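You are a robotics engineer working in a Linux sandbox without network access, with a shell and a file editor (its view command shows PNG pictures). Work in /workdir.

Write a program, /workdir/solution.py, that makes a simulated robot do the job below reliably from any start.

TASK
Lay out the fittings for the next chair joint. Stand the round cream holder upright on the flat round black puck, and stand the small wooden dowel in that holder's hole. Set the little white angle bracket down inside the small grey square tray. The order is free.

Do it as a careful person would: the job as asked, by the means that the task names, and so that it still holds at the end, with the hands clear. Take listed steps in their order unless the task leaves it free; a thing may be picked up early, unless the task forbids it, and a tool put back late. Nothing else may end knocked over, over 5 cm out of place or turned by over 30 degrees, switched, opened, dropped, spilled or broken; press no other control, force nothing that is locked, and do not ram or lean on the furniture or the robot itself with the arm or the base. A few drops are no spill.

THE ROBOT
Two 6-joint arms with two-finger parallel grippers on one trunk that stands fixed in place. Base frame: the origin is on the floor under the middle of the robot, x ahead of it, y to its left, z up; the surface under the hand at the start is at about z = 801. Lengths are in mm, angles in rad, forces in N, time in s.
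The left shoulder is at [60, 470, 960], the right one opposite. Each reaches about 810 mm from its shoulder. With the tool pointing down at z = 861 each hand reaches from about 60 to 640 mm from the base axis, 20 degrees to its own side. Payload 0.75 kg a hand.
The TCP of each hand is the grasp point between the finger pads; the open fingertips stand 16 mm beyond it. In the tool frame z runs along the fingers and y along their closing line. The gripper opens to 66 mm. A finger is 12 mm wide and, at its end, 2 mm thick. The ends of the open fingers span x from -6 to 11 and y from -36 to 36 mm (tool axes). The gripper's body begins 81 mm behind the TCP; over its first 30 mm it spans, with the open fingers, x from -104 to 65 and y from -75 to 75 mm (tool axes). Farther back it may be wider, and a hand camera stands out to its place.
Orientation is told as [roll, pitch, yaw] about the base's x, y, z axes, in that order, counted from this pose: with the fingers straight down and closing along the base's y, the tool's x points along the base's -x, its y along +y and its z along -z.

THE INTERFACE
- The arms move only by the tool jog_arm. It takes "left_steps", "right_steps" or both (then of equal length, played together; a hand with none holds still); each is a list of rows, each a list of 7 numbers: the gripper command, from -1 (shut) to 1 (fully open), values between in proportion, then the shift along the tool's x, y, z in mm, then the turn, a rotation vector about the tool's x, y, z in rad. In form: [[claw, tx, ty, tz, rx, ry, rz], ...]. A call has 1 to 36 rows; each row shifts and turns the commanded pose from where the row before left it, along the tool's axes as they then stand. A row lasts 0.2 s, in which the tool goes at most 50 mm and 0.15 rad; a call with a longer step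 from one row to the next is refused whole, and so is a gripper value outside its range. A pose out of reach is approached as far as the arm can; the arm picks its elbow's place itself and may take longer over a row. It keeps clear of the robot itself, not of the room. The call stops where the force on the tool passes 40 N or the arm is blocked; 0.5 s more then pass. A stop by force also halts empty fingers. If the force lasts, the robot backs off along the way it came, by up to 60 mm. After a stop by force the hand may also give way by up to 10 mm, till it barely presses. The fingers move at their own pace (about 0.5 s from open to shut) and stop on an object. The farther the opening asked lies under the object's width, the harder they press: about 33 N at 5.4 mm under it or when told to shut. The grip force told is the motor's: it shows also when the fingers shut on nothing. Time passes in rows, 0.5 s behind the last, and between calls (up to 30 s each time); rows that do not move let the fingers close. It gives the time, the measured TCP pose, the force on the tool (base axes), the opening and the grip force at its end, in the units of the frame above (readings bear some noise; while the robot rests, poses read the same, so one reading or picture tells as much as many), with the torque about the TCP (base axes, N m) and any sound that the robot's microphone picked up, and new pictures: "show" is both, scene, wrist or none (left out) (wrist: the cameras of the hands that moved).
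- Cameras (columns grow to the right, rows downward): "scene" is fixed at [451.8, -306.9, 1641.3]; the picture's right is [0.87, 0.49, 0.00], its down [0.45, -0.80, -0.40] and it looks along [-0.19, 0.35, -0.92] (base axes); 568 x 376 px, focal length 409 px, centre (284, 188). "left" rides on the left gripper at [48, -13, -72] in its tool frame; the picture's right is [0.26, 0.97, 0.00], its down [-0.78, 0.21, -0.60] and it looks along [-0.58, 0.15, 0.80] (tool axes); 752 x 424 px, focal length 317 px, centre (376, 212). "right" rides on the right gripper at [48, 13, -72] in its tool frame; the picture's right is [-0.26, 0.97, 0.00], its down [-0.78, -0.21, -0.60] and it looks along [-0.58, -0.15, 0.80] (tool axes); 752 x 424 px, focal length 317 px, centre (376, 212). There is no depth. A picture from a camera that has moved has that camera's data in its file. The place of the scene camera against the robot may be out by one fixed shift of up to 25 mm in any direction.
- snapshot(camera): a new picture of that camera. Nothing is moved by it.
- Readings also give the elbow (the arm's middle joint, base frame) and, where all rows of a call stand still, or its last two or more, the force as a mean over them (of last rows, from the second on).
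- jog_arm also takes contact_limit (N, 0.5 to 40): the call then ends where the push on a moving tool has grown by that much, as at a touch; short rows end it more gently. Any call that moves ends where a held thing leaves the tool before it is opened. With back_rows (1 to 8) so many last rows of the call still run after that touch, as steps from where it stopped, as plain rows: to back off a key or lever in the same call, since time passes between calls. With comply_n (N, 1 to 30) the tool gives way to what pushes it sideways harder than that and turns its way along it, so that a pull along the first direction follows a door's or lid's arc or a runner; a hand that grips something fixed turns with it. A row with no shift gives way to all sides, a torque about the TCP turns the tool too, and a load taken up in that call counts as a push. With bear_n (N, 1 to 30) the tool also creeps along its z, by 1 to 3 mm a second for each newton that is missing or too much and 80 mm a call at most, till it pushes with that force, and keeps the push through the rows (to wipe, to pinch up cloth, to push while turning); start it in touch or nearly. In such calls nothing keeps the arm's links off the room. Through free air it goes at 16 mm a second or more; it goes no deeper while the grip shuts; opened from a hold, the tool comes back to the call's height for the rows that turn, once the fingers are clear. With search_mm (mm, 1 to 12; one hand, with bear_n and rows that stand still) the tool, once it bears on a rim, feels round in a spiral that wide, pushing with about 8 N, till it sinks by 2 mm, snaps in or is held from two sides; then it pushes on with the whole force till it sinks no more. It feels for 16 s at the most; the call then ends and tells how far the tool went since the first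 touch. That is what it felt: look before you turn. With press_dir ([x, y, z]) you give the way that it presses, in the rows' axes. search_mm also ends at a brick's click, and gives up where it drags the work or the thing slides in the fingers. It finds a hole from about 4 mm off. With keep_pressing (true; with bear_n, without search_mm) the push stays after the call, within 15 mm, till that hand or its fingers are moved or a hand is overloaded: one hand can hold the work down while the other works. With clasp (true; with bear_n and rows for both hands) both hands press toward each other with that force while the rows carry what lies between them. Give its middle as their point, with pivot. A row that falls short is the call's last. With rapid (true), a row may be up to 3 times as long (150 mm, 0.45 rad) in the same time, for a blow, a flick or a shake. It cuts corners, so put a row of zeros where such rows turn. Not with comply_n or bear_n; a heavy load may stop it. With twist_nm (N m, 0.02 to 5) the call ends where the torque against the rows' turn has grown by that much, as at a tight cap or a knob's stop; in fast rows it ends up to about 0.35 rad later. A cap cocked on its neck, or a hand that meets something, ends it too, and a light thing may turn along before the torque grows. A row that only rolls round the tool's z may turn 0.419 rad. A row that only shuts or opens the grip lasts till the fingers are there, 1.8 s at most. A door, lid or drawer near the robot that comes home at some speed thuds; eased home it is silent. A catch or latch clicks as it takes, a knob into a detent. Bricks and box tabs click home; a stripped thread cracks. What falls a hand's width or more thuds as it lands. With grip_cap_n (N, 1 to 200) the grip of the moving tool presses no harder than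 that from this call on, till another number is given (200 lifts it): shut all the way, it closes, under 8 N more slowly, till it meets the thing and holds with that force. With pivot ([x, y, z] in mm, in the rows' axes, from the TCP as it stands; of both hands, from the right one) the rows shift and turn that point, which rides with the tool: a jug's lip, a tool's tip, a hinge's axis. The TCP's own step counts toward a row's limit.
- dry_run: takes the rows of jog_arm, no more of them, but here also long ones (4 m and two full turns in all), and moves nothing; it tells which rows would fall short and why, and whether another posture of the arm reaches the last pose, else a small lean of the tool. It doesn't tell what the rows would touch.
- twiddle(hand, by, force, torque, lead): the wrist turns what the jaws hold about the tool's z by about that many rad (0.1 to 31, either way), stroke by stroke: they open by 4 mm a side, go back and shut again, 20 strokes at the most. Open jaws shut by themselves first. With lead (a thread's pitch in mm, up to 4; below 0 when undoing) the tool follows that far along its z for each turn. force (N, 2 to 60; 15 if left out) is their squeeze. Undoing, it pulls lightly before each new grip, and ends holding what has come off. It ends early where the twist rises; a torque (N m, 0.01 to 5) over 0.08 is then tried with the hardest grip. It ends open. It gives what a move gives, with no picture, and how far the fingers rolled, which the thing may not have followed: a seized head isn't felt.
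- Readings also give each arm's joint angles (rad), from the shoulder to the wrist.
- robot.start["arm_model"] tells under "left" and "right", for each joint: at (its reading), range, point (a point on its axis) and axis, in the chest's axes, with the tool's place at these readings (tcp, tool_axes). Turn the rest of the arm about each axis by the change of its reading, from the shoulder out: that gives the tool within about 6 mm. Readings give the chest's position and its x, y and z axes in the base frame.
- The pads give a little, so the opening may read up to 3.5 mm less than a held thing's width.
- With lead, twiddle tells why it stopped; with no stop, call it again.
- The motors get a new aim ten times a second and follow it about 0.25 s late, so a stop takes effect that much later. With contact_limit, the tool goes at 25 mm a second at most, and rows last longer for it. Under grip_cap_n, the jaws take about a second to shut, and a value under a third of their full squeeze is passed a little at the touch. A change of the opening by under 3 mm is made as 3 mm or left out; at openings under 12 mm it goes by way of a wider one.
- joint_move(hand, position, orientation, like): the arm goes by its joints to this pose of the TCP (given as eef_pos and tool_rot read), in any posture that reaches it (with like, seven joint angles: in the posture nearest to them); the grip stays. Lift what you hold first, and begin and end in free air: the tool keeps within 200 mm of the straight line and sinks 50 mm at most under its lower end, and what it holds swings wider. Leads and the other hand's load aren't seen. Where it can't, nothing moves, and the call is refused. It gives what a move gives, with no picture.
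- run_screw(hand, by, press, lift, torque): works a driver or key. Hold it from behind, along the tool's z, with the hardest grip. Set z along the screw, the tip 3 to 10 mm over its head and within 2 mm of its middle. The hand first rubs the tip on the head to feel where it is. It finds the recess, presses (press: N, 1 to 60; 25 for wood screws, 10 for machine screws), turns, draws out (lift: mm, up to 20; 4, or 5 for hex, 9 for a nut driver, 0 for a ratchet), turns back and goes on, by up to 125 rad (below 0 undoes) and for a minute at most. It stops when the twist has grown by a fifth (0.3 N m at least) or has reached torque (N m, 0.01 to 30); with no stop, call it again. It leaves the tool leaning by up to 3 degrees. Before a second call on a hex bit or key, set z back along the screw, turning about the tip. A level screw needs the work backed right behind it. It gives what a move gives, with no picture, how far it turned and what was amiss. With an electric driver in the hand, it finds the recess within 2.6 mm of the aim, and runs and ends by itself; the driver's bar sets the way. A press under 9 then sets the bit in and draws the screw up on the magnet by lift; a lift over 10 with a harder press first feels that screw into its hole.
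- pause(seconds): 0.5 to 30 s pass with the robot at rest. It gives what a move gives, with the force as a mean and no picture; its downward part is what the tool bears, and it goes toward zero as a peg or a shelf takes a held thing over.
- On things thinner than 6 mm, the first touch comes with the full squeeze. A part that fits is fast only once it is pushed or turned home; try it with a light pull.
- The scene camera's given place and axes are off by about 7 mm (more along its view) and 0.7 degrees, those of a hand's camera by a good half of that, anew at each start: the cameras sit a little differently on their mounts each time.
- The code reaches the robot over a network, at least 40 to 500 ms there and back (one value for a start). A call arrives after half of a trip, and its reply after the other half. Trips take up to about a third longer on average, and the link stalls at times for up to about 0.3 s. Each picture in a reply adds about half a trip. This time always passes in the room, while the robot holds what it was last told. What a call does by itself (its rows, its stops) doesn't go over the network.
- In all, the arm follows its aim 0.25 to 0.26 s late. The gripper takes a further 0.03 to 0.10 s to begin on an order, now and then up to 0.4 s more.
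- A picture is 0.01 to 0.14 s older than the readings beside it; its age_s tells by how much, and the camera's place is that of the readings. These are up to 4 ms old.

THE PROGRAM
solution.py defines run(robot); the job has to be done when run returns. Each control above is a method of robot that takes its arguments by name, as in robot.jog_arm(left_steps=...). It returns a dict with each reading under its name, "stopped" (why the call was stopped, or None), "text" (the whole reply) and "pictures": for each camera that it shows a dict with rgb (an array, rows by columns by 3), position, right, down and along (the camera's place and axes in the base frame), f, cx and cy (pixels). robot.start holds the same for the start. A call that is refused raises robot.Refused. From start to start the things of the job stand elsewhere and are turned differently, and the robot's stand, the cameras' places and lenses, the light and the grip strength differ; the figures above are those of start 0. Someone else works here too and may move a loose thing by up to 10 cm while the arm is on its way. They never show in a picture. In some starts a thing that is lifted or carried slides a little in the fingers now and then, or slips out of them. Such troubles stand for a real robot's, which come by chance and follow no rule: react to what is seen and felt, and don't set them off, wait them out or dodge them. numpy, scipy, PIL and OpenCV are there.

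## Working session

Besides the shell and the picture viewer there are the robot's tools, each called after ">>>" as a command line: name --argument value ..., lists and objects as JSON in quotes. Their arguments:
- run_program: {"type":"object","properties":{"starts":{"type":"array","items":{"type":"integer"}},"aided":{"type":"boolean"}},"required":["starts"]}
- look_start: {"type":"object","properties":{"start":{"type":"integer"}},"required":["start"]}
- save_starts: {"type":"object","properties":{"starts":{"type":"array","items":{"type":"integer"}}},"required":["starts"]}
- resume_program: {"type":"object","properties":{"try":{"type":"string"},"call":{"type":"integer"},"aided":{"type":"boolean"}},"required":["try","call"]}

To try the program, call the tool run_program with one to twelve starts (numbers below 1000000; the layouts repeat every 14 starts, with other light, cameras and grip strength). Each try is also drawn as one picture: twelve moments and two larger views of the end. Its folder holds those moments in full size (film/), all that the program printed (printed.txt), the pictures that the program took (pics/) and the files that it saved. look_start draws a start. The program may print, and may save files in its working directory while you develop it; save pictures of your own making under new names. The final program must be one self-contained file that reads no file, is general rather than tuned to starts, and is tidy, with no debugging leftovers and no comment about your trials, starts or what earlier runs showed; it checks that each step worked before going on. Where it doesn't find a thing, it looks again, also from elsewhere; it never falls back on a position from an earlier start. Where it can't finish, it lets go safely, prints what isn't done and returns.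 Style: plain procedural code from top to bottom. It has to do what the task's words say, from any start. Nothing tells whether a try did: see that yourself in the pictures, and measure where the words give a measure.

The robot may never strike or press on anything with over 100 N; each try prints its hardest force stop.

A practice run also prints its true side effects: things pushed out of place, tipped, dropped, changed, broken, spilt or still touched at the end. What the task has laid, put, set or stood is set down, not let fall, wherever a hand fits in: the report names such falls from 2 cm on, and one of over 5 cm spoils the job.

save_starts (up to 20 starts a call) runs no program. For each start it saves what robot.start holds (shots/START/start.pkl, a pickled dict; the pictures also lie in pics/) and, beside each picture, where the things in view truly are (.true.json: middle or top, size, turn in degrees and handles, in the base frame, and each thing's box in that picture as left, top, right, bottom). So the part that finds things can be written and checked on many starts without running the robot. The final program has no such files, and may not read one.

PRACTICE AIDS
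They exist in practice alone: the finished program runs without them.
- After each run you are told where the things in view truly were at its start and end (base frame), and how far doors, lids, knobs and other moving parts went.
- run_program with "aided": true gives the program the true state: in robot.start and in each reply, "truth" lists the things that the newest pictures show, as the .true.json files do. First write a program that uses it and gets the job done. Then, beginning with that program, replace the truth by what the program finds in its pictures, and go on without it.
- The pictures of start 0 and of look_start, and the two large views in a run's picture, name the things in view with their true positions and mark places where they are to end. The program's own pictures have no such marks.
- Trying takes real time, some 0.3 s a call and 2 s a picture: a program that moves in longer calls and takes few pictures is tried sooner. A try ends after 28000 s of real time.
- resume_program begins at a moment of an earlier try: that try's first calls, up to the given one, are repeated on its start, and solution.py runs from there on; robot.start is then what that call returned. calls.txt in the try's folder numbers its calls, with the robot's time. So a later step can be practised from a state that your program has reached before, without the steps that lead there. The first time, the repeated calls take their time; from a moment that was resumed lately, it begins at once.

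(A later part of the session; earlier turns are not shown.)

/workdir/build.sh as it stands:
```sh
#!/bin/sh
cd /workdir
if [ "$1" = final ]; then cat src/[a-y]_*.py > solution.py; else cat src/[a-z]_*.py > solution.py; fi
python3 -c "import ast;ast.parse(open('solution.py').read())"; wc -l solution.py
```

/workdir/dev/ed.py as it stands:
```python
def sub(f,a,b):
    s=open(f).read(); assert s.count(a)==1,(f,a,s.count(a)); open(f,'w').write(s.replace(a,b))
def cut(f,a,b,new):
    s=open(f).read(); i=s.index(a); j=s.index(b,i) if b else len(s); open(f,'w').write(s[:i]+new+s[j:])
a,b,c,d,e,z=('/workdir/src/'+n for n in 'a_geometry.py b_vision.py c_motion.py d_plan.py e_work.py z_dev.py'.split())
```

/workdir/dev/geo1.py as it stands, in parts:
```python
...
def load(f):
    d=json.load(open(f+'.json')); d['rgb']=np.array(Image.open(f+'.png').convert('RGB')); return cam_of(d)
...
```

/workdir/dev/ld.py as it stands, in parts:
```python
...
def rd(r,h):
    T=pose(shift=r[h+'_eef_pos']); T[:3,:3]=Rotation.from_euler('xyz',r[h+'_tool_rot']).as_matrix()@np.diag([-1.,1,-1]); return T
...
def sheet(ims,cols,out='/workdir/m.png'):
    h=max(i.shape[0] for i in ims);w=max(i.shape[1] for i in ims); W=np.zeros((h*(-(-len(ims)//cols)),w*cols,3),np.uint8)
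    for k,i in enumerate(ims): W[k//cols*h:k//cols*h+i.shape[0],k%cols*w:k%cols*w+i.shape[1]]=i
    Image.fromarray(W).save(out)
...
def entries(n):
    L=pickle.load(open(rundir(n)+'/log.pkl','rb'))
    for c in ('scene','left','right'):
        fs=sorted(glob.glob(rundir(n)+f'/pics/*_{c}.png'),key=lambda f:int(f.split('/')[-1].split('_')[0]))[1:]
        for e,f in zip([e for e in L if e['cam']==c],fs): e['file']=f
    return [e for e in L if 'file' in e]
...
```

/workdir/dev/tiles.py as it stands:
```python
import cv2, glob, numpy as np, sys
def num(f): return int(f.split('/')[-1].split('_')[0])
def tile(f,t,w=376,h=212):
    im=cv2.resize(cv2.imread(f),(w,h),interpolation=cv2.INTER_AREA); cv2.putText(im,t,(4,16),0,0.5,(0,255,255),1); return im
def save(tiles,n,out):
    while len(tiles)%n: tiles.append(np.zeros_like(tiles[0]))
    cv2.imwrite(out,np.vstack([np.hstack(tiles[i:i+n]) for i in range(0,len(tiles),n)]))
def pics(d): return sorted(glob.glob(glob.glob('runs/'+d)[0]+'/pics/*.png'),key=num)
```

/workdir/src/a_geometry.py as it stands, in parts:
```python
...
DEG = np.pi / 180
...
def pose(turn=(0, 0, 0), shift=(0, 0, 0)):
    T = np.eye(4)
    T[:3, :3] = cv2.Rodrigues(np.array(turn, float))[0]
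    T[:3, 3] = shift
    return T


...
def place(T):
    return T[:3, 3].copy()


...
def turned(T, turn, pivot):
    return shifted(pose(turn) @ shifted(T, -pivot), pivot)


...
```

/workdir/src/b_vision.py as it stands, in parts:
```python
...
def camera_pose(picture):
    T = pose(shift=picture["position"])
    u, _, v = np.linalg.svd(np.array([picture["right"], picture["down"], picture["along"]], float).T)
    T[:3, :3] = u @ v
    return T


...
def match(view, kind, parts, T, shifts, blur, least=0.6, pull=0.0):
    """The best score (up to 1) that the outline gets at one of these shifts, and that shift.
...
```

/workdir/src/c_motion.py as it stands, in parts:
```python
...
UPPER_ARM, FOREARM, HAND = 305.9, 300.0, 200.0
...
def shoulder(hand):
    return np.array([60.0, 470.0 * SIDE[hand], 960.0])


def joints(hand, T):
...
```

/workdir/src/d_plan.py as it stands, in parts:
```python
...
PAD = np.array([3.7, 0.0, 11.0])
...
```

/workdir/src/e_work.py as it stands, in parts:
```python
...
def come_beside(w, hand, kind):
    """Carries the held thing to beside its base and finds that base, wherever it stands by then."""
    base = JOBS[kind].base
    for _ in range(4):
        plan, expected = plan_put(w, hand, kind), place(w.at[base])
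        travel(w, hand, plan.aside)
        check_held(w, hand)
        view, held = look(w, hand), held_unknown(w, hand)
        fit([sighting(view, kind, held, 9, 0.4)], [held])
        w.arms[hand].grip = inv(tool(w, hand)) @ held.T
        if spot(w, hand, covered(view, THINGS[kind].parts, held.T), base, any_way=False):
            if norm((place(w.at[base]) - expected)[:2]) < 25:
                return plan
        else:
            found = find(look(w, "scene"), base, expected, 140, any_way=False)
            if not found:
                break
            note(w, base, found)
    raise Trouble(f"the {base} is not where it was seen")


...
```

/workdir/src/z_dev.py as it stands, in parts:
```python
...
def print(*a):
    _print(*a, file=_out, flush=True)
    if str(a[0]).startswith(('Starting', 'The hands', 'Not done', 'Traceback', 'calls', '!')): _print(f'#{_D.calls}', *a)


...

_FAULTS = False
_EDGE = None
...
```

View /workdir/m.png

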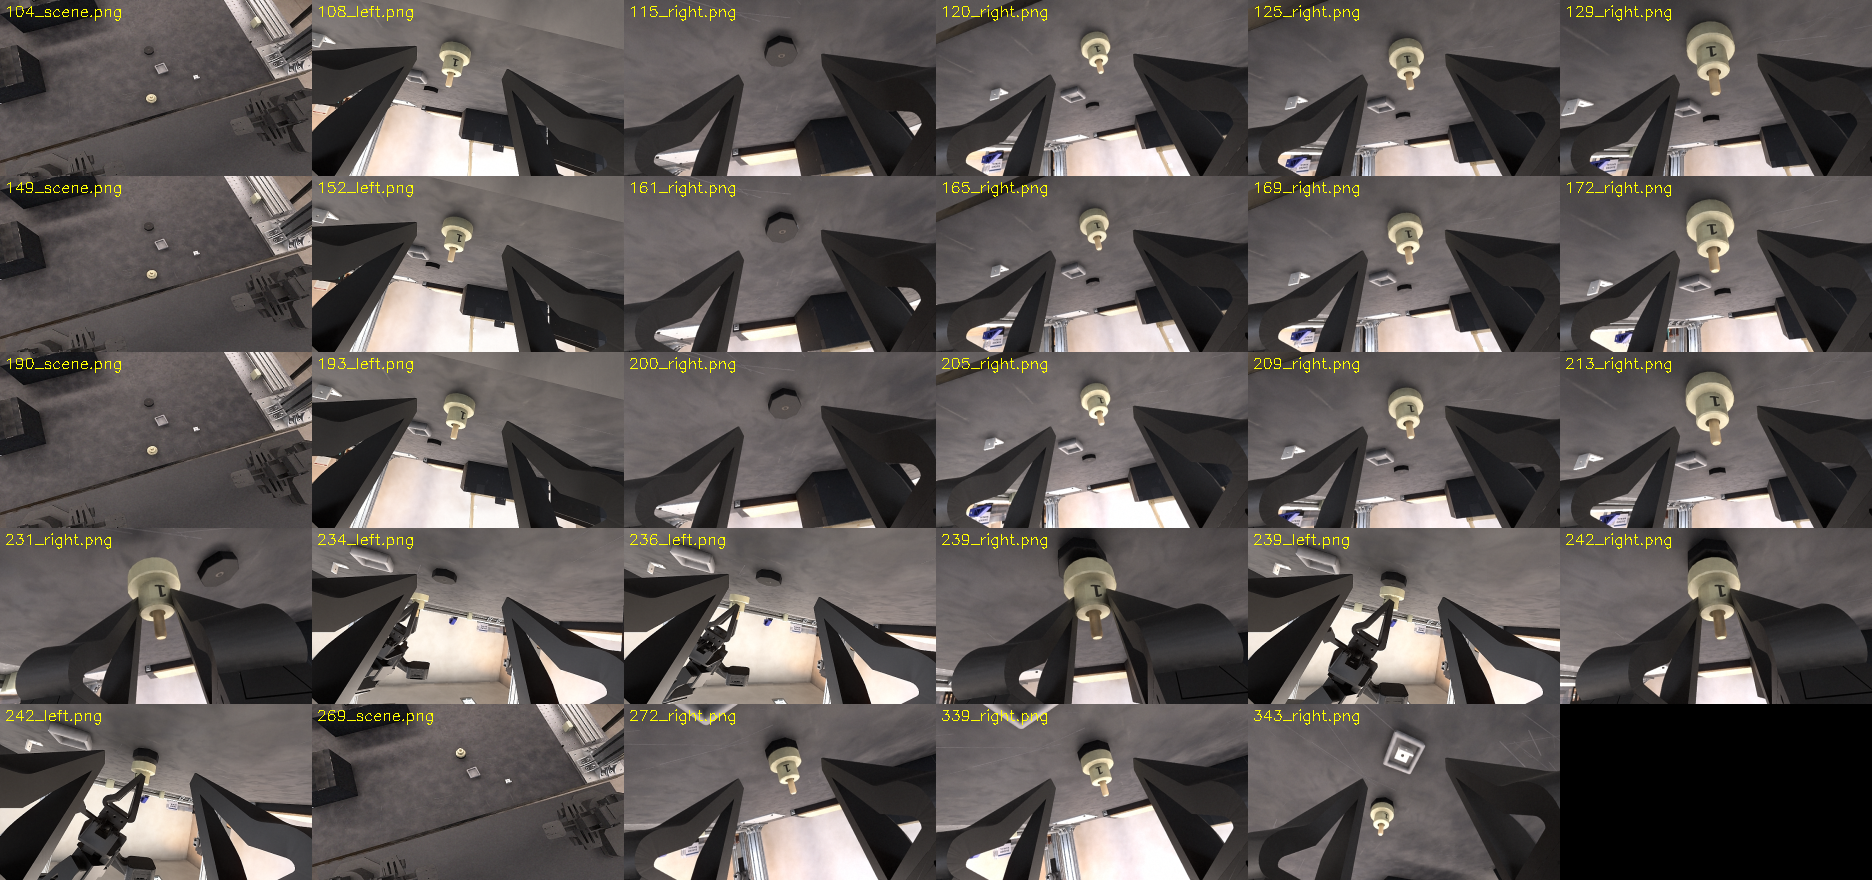

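View /workdir/m2.png

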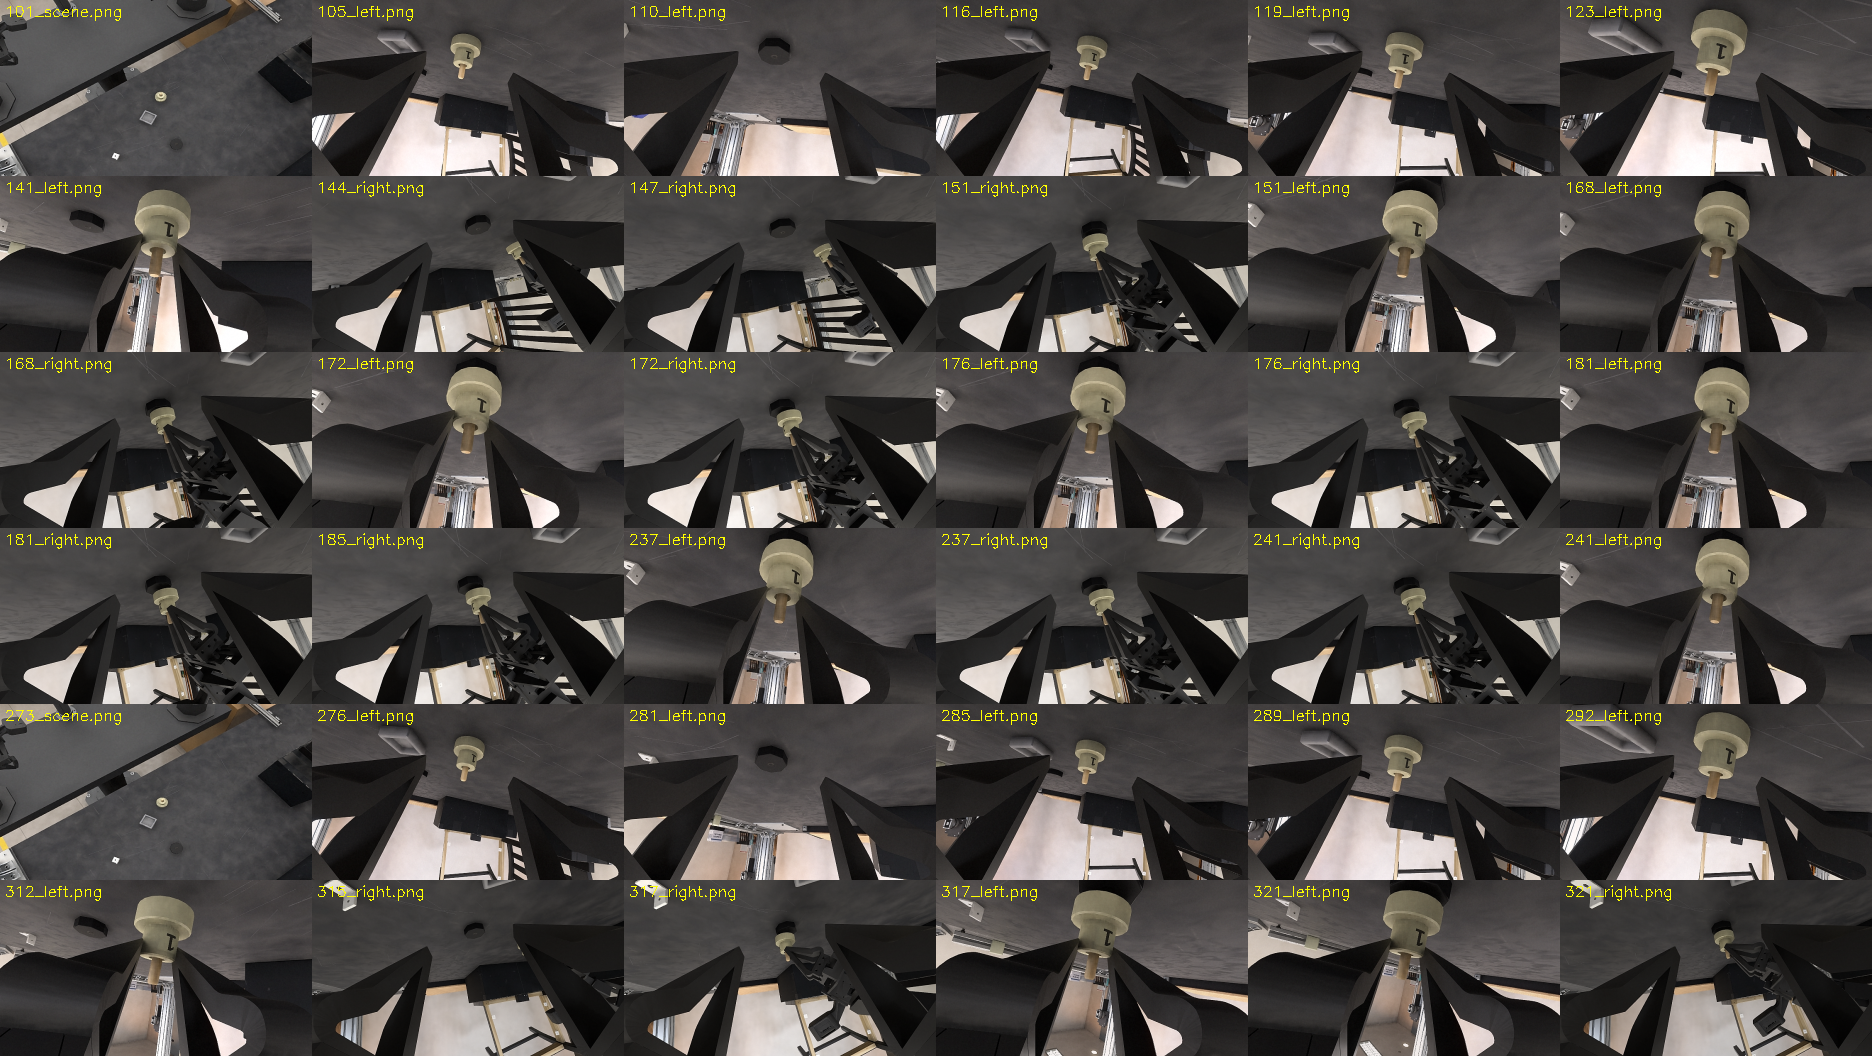

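```bash
cd /workdir; ./build.sh; python - <<'E'
import json, numpy as np
exec(open('dev/tiles.py').read())
for f in pics('041_start522'):
    if 123<=num(f)<=241 and 'left' in f:
        j=json.load(open(f[:-3]+'json')); print(num(f), np.round(j['position']), np.round(j['along'],3), np.round(j['right'],3))
E
```

```text
1489 solution.py
123 [298.  73. 865.] [ 0.971  0.176 -0.164] [-0.206  0.96  -0.19 ]
141 [509. 206. 886.] [ 0.79  -0.594 -0.153] [ 0.568  0.802 -0.184]
151 [522.  54. 906.] [ 0.733 -0.561 -0.384] [ 0.538  0.824 -0.178]
168 [520.  60. 902.] [ 0.726 -0.552 -0.409] [ 0.53   0.829 -0.178]
172 [517.  61. 907.] [ 0.724 -0.548 -0.42 ] [ 0.533  0.83  -0.165]
176 [519.  62. 910.] [ 0.719 -0.547 -0.428] [ 0.531  0.83  -0.169]
181 [518.  62. 910.] [ 0.719 -0.549 -0.426] [ 0.529  0.83  -0.177]
185 [517.  62. 910.] [ 0.718 -0.55  -0.428] [ 0.53   0.829 -0.176]
189 [519.  63. 914.] [ 0.718 -0.552 -0.425] [ 0.53   0.829 -0.18 ]
194 [518.  63. 909.] [ 0.713 -0.552 -0.432] [ 0.531  0.828 -0.182]
198 [518.  64. 906.] [ 0.713 -0.552 -0.433] [ 0.528  0.829 -0.185]
202 [520.  63. 910.] [ 0.722 -0.553 -0.416] [ 0.531  0.828 -0.181]
207 [518.  62. 914.] [ 0.719 -0.55  -0.424] [ 0.529  0.83  -0.178]
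211 [519.  63. 914.] [ 0.721 -0.552 -0.419] [ 0.531  0.828 -0.178]
215 [516.  63. 909.] [ 0.714 -0.549 -0.434] [ 0.532  0.829 -0.174]
220 [520.  63. 912.] [ 0.722 -0.554 -0.415] [ 0.534  0.827 -0.174]
224 [517.  63. 912.] [ 0.719 -0.552 -0.423] [ 0.533  0.828 -0.174]
228 [520.  62. 912.] [ 0.723 -0.552 -0.415] [ 0.532  0.828 -0.176]
232 [518.  61. 908.] [ 0.724 -0.552 -0.414] [ 0.532  0.828 -0.175]
237 [518.  62. 913.] [ 0.721 -0.551 -0.42 ] [ 0.534  0.828 -0.17 ]
241 [519.  63. 911.] [ 0.72  -0.553 -0.419] [ 0.535  0.827 -0.171]
```

>>> run_program --starts '[522,515]' --aided true

```text
start 522: the program ran to its end; ended at 458 s after 248 calls; force stops 0; side effects: none; picture: runs/042_start522/film.png
truly, at the start (base frame, mm): dowel holder 1 middle [390.0, 73.0, 819.0], turned 82.0 degrees; locating puck middle [586.0, 1.0, 808.0], turned -32.0 degrees; wooden dowel middle [430.0, 150.0, 805.0], turned -90.0 degrees; hole of dowel holder 1 top [390.0, 73.0, 815.0], turned 82.0 degrees; seat bracket middle [504.0, -198.0, 812.0], turned -146.0 degrees; bracket nest top [439.0, -18.0, 806.0], turned -62.0 degrees; bracket tray middle [439.0, -18.0, 809.0], turned -62.0 degrees
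truly, at the end (base frame, mm): dowel holder 1 middle [587.0, 0.0, 833.0], turned 12.0 degrees; locating puck middle [586.0, 0.0, 808.0], turned -32.0 degrees; wooden dowel middle [588.0, 0.0, 849.0], turned -25.0 degrees; hole of dowel holder 1 top [587.0, 0.0, 829.0], turned 12.0 degrees; seat bracket middle [441.0, -19.0, 817.0], turned -62.0 degrees; bracket nest top [439.0, -18.0, 806.0], turned -62.0 degrees
#248 calls 248 cpu 66

start 515: the program ran to its end; ended at 426 s after 245 calls; force stops 0; side effects: none; picture: runs/042_start515/film.png
truly, at the start (base frame, mm): dowel holder 1 middle [279.0, 2.0, 819.0], turned 77.0 degrees; locating puck middle [531.0, -70.0, 808.0], turned -124.0 degrees; wooden dowel middle [380.0, 100.0, 805.0], turned -90.0 degrees; hole of dowel holder 1 top [279.0, 2.0, 815.0], turned 77.0 degrees; seat bracket middle [324.0, -216.0, 812.0], turned -2.0 degrees; bracket nest top [414.0, -89.0, 806.0], turned -86.0 degrees; bracket tray middle [414.0, -89.0, 809.0], turned -86.0 degrees
truly, at the end (base frame, mm): dowel holder 1 middle [532.0, -69.0, 833.0], turned 83.0 degrees; locating puck middle [531.0, -70.0, 808.0], turned -123.0 degrees; wooden dowel middle [531.0, -69.0, 849.0], turned -35.0 degrees; hole of dowel holder 1 top [532.0, -69.0, 829.0], turned 83.0 degrees; seat bracket middle [414.0, -90.0, 817.0], turned 5.0 degrees; bracket nest top [414.0, -88.0, 806.0], turned -85.0 degrees
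#245 calls 245 cpu 48
```

```bash
cd /workdir; cat > dev/t522.py <<'E'
exec(open('/workdir/dev/ld.py').read())
exec(open('/workdir/dev/tiles.py').read())
def mount(h):
    s=1 if h=='right' else -1
    M=pose(shift=(48,13*s,-72)); M[:3,:3]=np.array([[-0.26*s,0.97,0],[-0.78,-0.21*s,-0.6],[-0.58,-0.15*s,0.8]]).T
    u,_,v=np.linalg.svd(M[:3,:3]); M[:3,:3]=u@v; return M
e=[e for e in entries('042_start522') if e['cam']=='left'][0]
j=json.load(open(e['file'][:-3]+'json')); M=inv(rd(e['reply'],'left'))@camera_pose(j)
for d in ('041_start522','042_start522'):
  print(d)
  for f in pics(d):
    if 123<=num(f)<=(321 if '041' in d else 200) and 'left' in f:
        j=json.load(open(f[:-3]+'json')); T=camera_pose(j)@inv(M)
        wr=place(T)-HAND*T[:3,2]-shoulder('left')
        print(num(f), place(T), 'lean',round(np.degrees(np.arccos(-T[2,2])),1),'span',round(norm(wr),1), joints('left',T))
E
python dev/t522.py; grep -v "^   #[0-9]* t=" runs/042_start522/dev.txt | sed -n '/> pick holder/,/> review/p' | cut -c1-260
```

```text
041_start522
123 [383.03  87.89 846.82] lean 44.8 span 426.1 [-1.13  0.72  1.58  1.09  0.81 -1.94]
141 [578.   153.78 869.19] lean 45.4 span 473.2 [-0.47  0.8   1.35 -0.81  0.33  1.01]
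151 [585.77   5.33 869.34] lean 31.9 span 602.5 [-0.7   1.33  0.21 -0.11  1.05  0.12]
168 [582.85  11.97 862.39] lean 30.4 span 600.3 [-0.69  1.31  0.27 -0.11  1.04  0.12]
172 [579.63  13.61 866.92] lean 29.6 span 599.6 [-0.7   1.29  0.29 -0.1   1.05  0.12]
176 [580.58  14.77 869.56] lean 29.1 span 601.7 [-0.69  1.31  0.24 -0.1   1.09  0.12]
181 [580.09  14.37 869.8 ] lean 29.4 span 600.9 [-0.69  1.3   0.26 -0.11  1.08  0.12]
185 [579.15  14.46 869.31] lean 29.2 span 600.6 [-0.69  1.3   0.27 -0.11  1.08  0.12]
189 [580.55  14.86 873.84] lean 29.5 span 601.5 [-0.69  1.3   0.24 -0.12  1.09  0.12]
194 [578.94  15.02 867.86] lean 29.1 span 600.7 [-0.69  1.3   0.26 -0.12  1.08  0.12]
198 [578.91  15.87 864.87] lean 29.1 span 599.9 [-0.69  1.3   0.28 -0.13  1.07  0.13]
202 [581.82  14.69 870.62] lean 30.0 span 600.2 [-0.69  1.3   0.27 -0.12  1.06  0.13]
207 [579.49  14.8  873.89] lean 29.5 span 600.6 [-0.69  1.29  0.27 -0.11  1.08  0.12]
211 [581.06  14.7  873.68] lean 29.8 span 600.7 [-0.69  1.29  0.26 -0.12  1.07  0.12]
215 [577.44  15.4  867.4 ] lean 28.9 span 599.7 [-0.69  1.29  0.29 -0.11  1.07  0.12]
220 [582.09  14.88 872.03] lean 30.0 span 600.3 [-0.69  1.29  0.27 -0.11  1.06  0.13]
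224 [579.28  14.75 871.15] lean 29.5 span 599.8 [-0.69  1.29  0.28 -0.11  1.07  0.12]
228 [582.84  14.17 872.21] lean 30.0 span 601.4 [-0.69  1.31  0.24 -0.11  1.08  0.12]
232 [580.73  13.11 867.89] lean 30.1 span 599.7 [-0.69  1.29  0.29 -0.11  1.05  0.12]
237 [580.25  14.12 873.13] lean 29.6 span 600.8 [-0.69  1.3   0.26 -0.11  1.08  0.12]
241 [580.74  14.99 871.07] lean 29.7 span 600.0 [-0.69  1.29  0.28 -0.11  1.06  0.13]
276 [318.64  65.64 884.1 ] lean 40.4 span 454.8 [-1.27  0.69  1.44  0.81  1.09 -1.91]
281 [533.    63.35 884.99] lean 30.0 span 532.8 [-0.71  0.89  0.99 -0.01  0.73  0.01]
285 [309.35  82.96 873.39] lean 45.3 span 410.4 [-1.3   0.62  1.65  1.01  0.95 -2.  ]
289 [347.3   83.21 857.98] lean 45.0 span 423.7 [-1.22  0.69  1.59  1.04  0.91 -1.98]
292 [392.09  84.81 847.47] lean 44.8 span 444.6 [-1.12  0.77  1.49  1.03  0.88 -1.94]
312 [603.02 154.89 873.53] lean 44.9 span 510.0 [-0.4   0.9   1.14 -0.83  0.58  1.19]
317 [590.66   6.46 870.36] lean 48.9 span 565.4 [-0.63  1.13  0.74 -0.62  0.55  0.76]
321 [585.85  14.72 867.74] lean 51.6 span 551.1 [-0.62  1.09  0.86 -0.8   0.47  0.94]
042_start522
127 [307.89  69.53 880.63] lean 39.9 span 447.4 [-1.29  0.67  1.48  0.81  1.08 -1.91]
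132 [532.55  62.49 884.02] lean 29.7 span 534.0 [-0.71  0.9   0.98 -0.01  0.74  0.01]
138 [300.02  82.82 873.28] lean 45.0 span 405.8 [-1.32  0.61  1.67  1.01  0.95 -2.01]
141 [339.69  77.18 855.61] lean 45.0 span 450.0 [-1.25  0.76  1.47  0.93  1.07 -2.03]
145 [383.21  83.56 846.57] lean 44.8 span 469.3 [-1.16  0.83  1.37  0.93  1.07 -1.98]
162 [600.13 151.31 871.  ] lean 45.0 span 503.8 [-0.42  0.88  1.18 -0.82  0.51  1.13]
169 [590.18   4.47 866.34] lean 46.0 span 570.5 [-0.65  1.15  0.69 -0.46  0.58  0.57]
172 [587.07  12.97 855.17] lean 46.4 span 560.7 [-0.64  1.13  0.78 -0.53  0.52  0.64]
199 [505.54  27.77 882.45] lean 40.0 span 530.4 [-0.92  0.93  1.01  0.66  0.75 -1.12]
> pick holder
   MOVE turn 0.0 left 0.6 miss 3.8 travel<approach<pick
   MOVE turn 0.8 left 0.6 miss 1.3 travel<approach<pick
  find #115 left holder 1.6s 0.83 way 0 [393.5  89.  816.6] tilt [-0.5 -0.  -0. ] true [390.  73. 819.] err [ 3.5 16.  -2.4] spot<approach<pick
   MOVE turn 12.1 left 0.3 miss 1.4 pick<do_one
  fit #118 holder 0.80 | [-0.2 -2.6 -0.2][0.3 0.2 4. ] refine<pick<do_one
       holder [393.2  86.8 816.5] true [390.  73. 819.] err [ 3.2 13.8 -2.5]
   MOVE turn 4.0 left 0.2 miss 1.2 pick<do_one
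  fit #121 holder 0.87 | [-1.8 -2.9  0.8][ 0.4 -0.5  2.1] refine<pick<do_one
       holder [391.6  83.7 817.4] true [390.  73. 819.] err [ 1.6 10.7 -1.6]
   #128 lower [386.4  81.8 835.8] 3.9/9.6 1.0/9.2 0.5/6.4 0.2/4.2 1.0/2.8 1.3/0.9 0.9/-1.7 F [-5.4, 15.9, 3.8] pick<do_one
   MOVE turn 0.0 left 0.3 miss 2.1 pick<do_one
> put left holder
> come_beside left holder
   MOVE turn 0.0 left 0.1 miss 1.2 travel<come_beside<put
   MOVE turn 0.5 left 0.3 miss 1.0 travel<come_beside<put
  fit #137 holder 0.90 | [-0.2 -0.   2.4][0.3 0.3 0. ] come_beside<put<do_one
       holder [602.2 147.4 855.3] true [600. 142. 853.] err [2.2 5.4 2.3]
  find #137 left puck 0.4s 0.99 way 0 [592.4  -1.  815.2] tilt [-2.3  1.7 -0. ] true [586.   1. 808.] err [ 6.4 -2.   7.2] spot<come_beside<put
> post_watcher right puck
   MOVE turn 0.3 left 0.6 miss 3.0 travel<post_watcher<put
  find #140 right puck 0.3s 0.98 way 0 [598.2   6.7 801.6] tilt [ 0.2  0.  -0. ] true [586.   1. 808.] err [12.2  5.7 -6.4] post_watcher<put<do_one
   MOVE turn 2.6 left 0.6 miss 2.1 put<do_one
  fit #142 holder 0.87 #142 holder 0.88 #142 puck 0.99 #142 puck 0.99 | [ 0.6 -0.7 -0.5][-0.  -0.1  0. ] [-4.1  5.6 -1.1][-0.6 -0.  -0.1] [-0.1  7.7 -4.8][-0.7 -0.3 -0.2] watch<put<do_one
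       holder [593.   -0.2 849.9] true [589.  -7. 849.] err [4.  6.8 0.9]
       puck [590.    7.1 807.9] true [586.   1. 808.] err [ 4.   6.1 -0.1]
   MOVE turn 0.8 left 0.3 miss 2.8 put<do_one
  fit #145 holder 0.85 #145 holder 0.90 #145 puck 0.99 #145 puck 1.00 | [ 0.1 -0.1 -0. ][-0.2 -0.2  0. ] [ 0.6 -0.4  1. ][-0.2 -0.5 -0.6] [ 3.6  1.4 -1.3][-0.5  0.4  0.3] watch<put<do_one
       holder [590.    8.1 839.2] true [586.   2. 839.] err [4.  6.1 0.2]
       puck [590.6   7.4 809. ] true [586.   1. 808.] err [4.6 6.4 1. ]
   #153 lower [586.5  12.5 844. ] 1.3/10.2 1.6/7.7 1.6/7.7 0.6/7.4 0.5/7.4 0.5/7.3 1.1/7.2 1.7/7.0 F [1.8, 0.1, 8.3] put<do_one
> release left
   MOVE turn 0.0 left 0.2 miss 1.1 release<put<do_one
> review
```

```bash
cd /workdir; python - <<'E'
import glob,re,numpy as np
R={}
for f in sorted(glob.glob('runs/03[4-9]_*/dev.txt')+glob.glob('runs/042_*/dev.txt')):
    for l in open(f):
        m=re.match(r'  fit #\d+ (\w+) ([\d.-]+) \| \[(.*?)\]\[(.*?)\] come_beside',l)
        if m: R.setdefault(m[1],[]).append(round(float(np.linalg.norm(np.array(m[4].split(),float))),1))
for k,v in R.items(): print(k,sorted(v))
E
cat >> dev/t522.py <<'E'
fs=pics('041_start522')
ims=[]
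for n in (141,312):
    f=[f for f in fs if num(f)==n and 'left' in f][0]; ims.append(np.array(Image.open(f).convert('RGB'))[:300,250:550])
sheet([cv2.resize(i,None,fx=2,fy=2) for i in ims],2)
E
python dev/t522.py >/dev/null
```

```text
dowel [0.2, 0.2, 0.3, 0.3, 0.3, 0.4, 0.4, 0.5, 0.5, 0.5, 0.6, 0.6, 0.6, 0.7, 0.7, 0.8, 0.8, 0.9, 0.9, 0.9, 0.9, 1.0, 1.0, 1.1, 1.1, 1.2, 1.3, 1.3, 1.4, 1.4, 1.4, 1.4, 1.6, 1.7, 1.7, 1.8, 1.9, 2.1, 2.8, 3.5, 3.5]
holder [0.0, 0.1, 0.1, 0.1, 0.1, 0.2, 0.3, 0.3, 0.3, 0.4, 0.4, 0.4, 0.4, 0.4, 0.4, 0.4, 0.4, 0.5, 0.5, 0.5, 0.6, 0.6, 0.7, 0.8, 0.8, 0.8, 0.9, 0.9, 0.9, 0.9, 0.9, 1.0, 1.0, 1.1, 1.1, 1.1, 1.2, 1.2, 1.2, 2.0, 2.3, 3.3]
bracket [0.2, 0.2, 0.2, 0.2, 0.2, 0.2, 0.2, 0.2, 0.3, 0.3, 0.3, 0.3, 0.3, 0.4, 0.4, 0.4, 0.4, 0.5, 0.6, 0.6, 0.6, 0.6, 0.7, 0.8, 0.8, 0.9, 0.9, 0.9, 0.9, 0.9, 1.0, 1.0, 1.0, 1.2, 1.2, 1.3, 1.3, 1.4, 1.4, 2.3]
```

View /workdir/m.png

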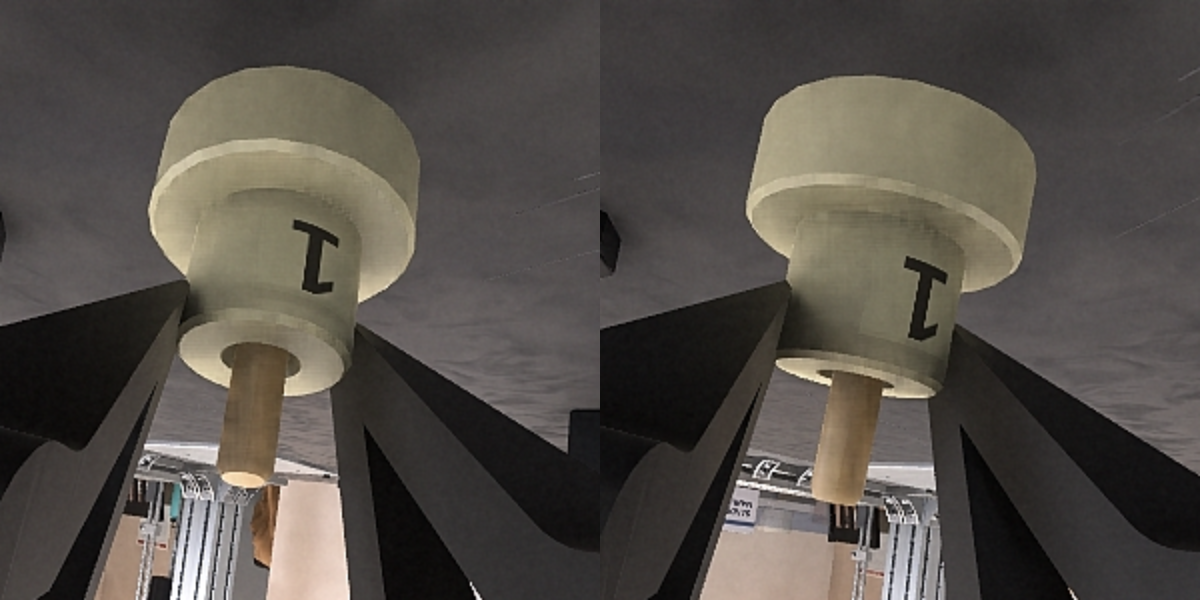

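```bash
cd /workdir; python - <<'E'
exec(open('dev/ed.py').read())
sub(e,'''    """Carries the held thing to beside its base and finds that base, wherever it stands by then."""
''','''    """Carries the held thing to beside its base; plans anew if the base has moved or the thing has turned."""
''')
sub(e,'''            if norm((place(w.at[base]) - expected)[:2]) < 25:
                return plan
''','''            if norm((place(w.at[base]) - expected)[:2]) < 25 and norm(held.change[3:]) < 6 * DEG:
                return plan
''')
sub(z,'''_FAULTS = False''','''_SKEW = True
_come_beside = come_beside
def come_beside(w, hand, kind):
    if _SKEW:
        s = 1 if int(abs(w.robot.start['left_eef_pos'][0]) * 10) % 2 else -1
        w.arms[hand].grip = turned(w.arms[hand].grip, (0, s * 10 * DEG, 0), PAD)
    return _come_beside(w, hand, kind)


_FAULTS = False''')
E
./build.sh; awk 'length>120' src/[a-y]_*.py
```

```text
1498 solution.py
```

>>> run_program --starts '[530,531,532,533]' --aided true

```text
start 530: the program ran to its end; ended at 572 s after 277 calls; force stops 0; side effects: none; picture: runs/043_start530/film.png
truly, at the start (base frame, mm): dowel holder 1 middle [330.0, 94.0, 819.0], turned -9.0 degrees; locating puck middle [621.0, -35.0, 808.0], turned -6.0 degrees; wooden dowel middle [430.0, 200.0, 805.0], turned -90.0 degrees; hole of dowel holder 1 top [330.0, 94.0, 815.0], turned -9.0 degrees; seat bracket middle [357.0, -174.0, 812.0], turned -90.0 degrees; bracket nest top [399.0, -48.0, 806.0], turned -5.0 degrees; bracket tray middle [399.0, -48.0, 809.0], turned -5.0 degrees
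truly, at the end (base frame, mm): dowel holder 1 middle [622.0, -34.0, 833.0], turned -73.0 degrees; locating puck middle [621.0, -35.0, 808.0], turned -7.0 degrees; wooden dowel middle [623.0, -34.0, 849.0], turned -78.0 degrees; hole of dowel holder 1 top [622.0, -34.0, 829.0], turned -73.0 degrees; seat bracket middle [402.0, -45.0, 817.0], turned -96.0 degrees; bracket nest top [400.0, -47.0, 806.0], turned -6.0 degrees
#277 calls 277 cpu 77

start 531: the program ran to its end; ended at 568 s after 244 calls; force stops 0; side effects: none; picture: runs/043_start531/film.png
truly, at the start (base frame, mm): dowel holder 1 middle [494.0, -26.0, 819.0], turned -106.0 degrees; locating puck middle [538.0, 83.0, 808.0], turned -82.0 degrees; wooden dowel middle [430.0, 200.0, 805.0], turned -90.0 degrees; hole of dowel holder 1 top [494.0, -26.0, 815.0], turned -106.0 degrees; seat bracket middle [414.0, -86.0, 812.0], turned 43.0 degrees; bracket nest top [360.0, -23.0, 806.0], turned 154.0 degrees; bracket tray middle [360.0, -23.0, 809.0], turned 154.0 degrees
truly, at the end (base frame, mm): dowel holder 1 middle [538.0, 82.0, 833.0], turned -127.0 degrees; locating puck middle [537.0, 83.0, 808.0], turned -82.0 degrees; wooden dowel middle [538.0, 82.0, 849.0], turned -9.0 degrees; hole of dowel holder 1 top [538.0, 82.0, 829.0], turned -127.0 degrees; seat bracket middle [362.0, -23.0, 817.0], turned 63.0 degrees; bracket nest top [360.0, -23.0, 806.0], turned 154.0 degrees; bracket tray middle [360.0, -23.0, 809.0], turned 154.0 degrees
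#244 calls 244 cpu 82

start 532: the program ran to its end; ended at 434 s after 244 calls; force stops 0; side effects: none; picture: runs/043_start532/film.png
truly, at the start (base frame, mm): dowel holder 1 middle [322.0, 64.0, 819.0], turned -50.0 degrees; locating puck middle [520.0, -93.0, 808.0], turned -9.0 degrees; wooden dowel middle [380.0, 150.0, 805.0], turned -90.0 degrees; hole of dowel holder 1 top [322.0, 64.0, 815.0], turned -50.0 degrees; seat bracket middle [362.0, -256.0, 812.0], turned -108.0 degrees; bracket nest top [441.0, -238.0, 806.0], turned -15.0 degrees; bracket tray middle [441.0, -238.0, 809.0], turned -15.0 degrees
truly, at the end (base frame, mm): dowel holder 1 middle [523.0, -92.0, 833.0], turned -66.0 degrees; locating puck middle [521.0, -92.0, 808.0], turned -9.0 degrees; wooden dowel middle [523.0, -92.0, 849.0], turned -51.0 degrees; hole of dowel holder 1 top [523.0, -92.0, 829.0], turned -66.0 degrees; seat bracket middle [442.0, -240.0, 817.0], turned -104.0 degrees; bracket nest top [441.0, -238.0, 806.0], turned -14.0 degrees
#244 calls 244 cpu 57

start 533: the program ran to its end; ended at 462 s after 239 calls; force stops 0; side effects: none; picture: runs/043_start533/film.png
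truly, at the start (base frame, mm): dowel holder 1 middle [400.0, 77.0, 819.0], turned -159.0 degrees; locating puck middle [584.0, 7.0, 808.0], turned 131.0 degrees; wooden dowel middle [380.0, 150.0, 805.0], turned -90.0 degrees; hole of dowel holder 1 top [400.0, 77.0, 815.0], turned -159.0 degrees; seat bracket middle [235.0, -171.0, 812.0], turned -83.0 degrees; bracket nest top [396.0, -74.0, 806.0], turned 20.0 degrees; bracket tray middle [396.0, -74.0, 809.0], turned 20.0 degrees
truly, at the end (base frame, mm): dowel holder 1 middle [585.0, 7.0, 833.0], turned 146.0 degrees; locating puck middle [584.0, 7.0, 808.0], turned 131.0 degrees; wooden dowel middle [585.0, 6.0, 849.0], turned 3.0 degrees; hole of dowel holder 1 top [585.0, 7.0, 829.0], turned 146.0 degrees; seat bracket middle [399.0, -73.0, 817.0], turned 20.0 degrees; bracket nest top [396.0, -73.0, 806.0], turned 21.0 degrees; bracket tray middle [396.0, -73.0, 809.0], turned 21.0 degrees
#239 calls 239 cpu 59
```

```bash
cd /workdir; grep -H "  fit .*come_beside" runs/043_*/dev.txt | cut -c1-130; sed -i 's/^_SKEW = True/_SKEW = False/' src/z_dev.py; ./build.sh final && awk 'length>120' solution.py; python -m py_compile solution.py && cp solution.py keep/v5.py; grep -n "truth\|open(\|imwrite\|DEV\|pickle" solution.py; diff keep/v4.py solution.py
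```

```text
runs/043_start530/dev.txt:  fit #40 dowel 0.03 | [-2.9 -0.3 11.2][-1.2  4.4 -0.4] come_beside<put<do_one
runs/043_start530/dev.txt:  fit #45 dowel 0.88 | [ 1.5  4.2 -8.2][-0.2 -0.4  0.1] come_beside<put<do_one
runs/043_start530/dev.txt:  fit #171 holder 0.88 | [-0.   0.7  1.5][ 8.5 -3.7  0.1] come_beside<put<do_one
runs/043_start530/dev.txt:  fit #174 holder 0.91 | [-0.1 -0.  -0. ][ 0.1 -0.2  0. ] come_beside<put<do_one
runs/043_start530/dev.txt:  fit #240 bracket 1.00 | [ 0.6 -0.1  0.8][-0.3 -5.5 -0.2] come_beside<put<do_one
runs/043_start531/dev.txt:  fit #39 dowel 0.83 | [-0.   0.4  0.1][-3.4 -0.6 -0. ] come_beside<put<do_one
runs/043_start531/dev.txt:  fit #129 holder 0.92 | [ 1.1 -0.3 -0. ][-0.2 -8.8  0. ] come_beside<put<do_one
runs/043_start531/dev.txt:  fit #132 holder 0.93 | [-0.3  0.3 -0.1][-0.6 -0.5 -0. ] come_beside<put<do_one
runs/043_start531/dev.txt:  fit #203 bracket 0.99 | [ 0.4 -0.2  1.9][-2.5 -5.7  0.1] come_beside<put<do_one
runs/043_start531/dev.txt:  fit #206 bracket 1.00 | [-0.7  0.3  0.3][-0.5 -1.9  0.2] come_beside<put<do_one
runs/043_start532/dev.txt:  fit #40 dowel 0.93 | [ 0.5  2.  -0.3][ 2.3 -0.6  0. ] come_beside<put<do_one
runs/043_start532/dev.txt:  fit #138 holder 0.91 | [1.1 0.6 1.6][-3.5  7.6  0.1] come_beside<put<do_one
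runs/043_start532/dev.txt:  fit #141 holder 0.92 | [-0.1  0.   0.2][-0.1  1.1 -0. ] come_beside<put<do_one
runs/043_start532/dev.txt:  fit #206 bracket 1.00 | [-1.6  0.2  1. ][0.9 4.8 0.2] come_beside<put<do_one
runs/043_start533/dev.txt:  fit #41 dowel 0.98 | [-2.   0.3 -1.1][ 1.6  5.4 -0. ] come_beside<put<do_one
runs/043_start533/dev.txt:  fit #122 holder 0.90 | [-0.7  0.3  0.5][ 6.3  7.6 -0. ] come_beside<put<do_one
runs/043_start533/dev.txt:  fit #125 holder 0.89 | [-0.  -0.  -2.4][ 1.8  1.1 -0. ] come_beside<put<do_one
runs/043_start533/dev.txt:  fit #200 bracket 0.99 | [ 1.4 -2.7  2.9][-5.2 -2.1  0. ] come_beside<put<do_one
1269 solution.py
1140c1140
<     """Carries the held thing to beside its base and finds that base, wherever it stands by then."""
---
>     """Carries the held thing to beside its base; plans anew if the base has moved or the thing has turned."""
1150c1150
<             if norm((place(w.at[base]) - expected)[:2]) < 25:
---
>             if norm((place(w.at[base]) - expected)[:2]) < 25 and norm(held.change[3:]) < 6 * DEG:
```

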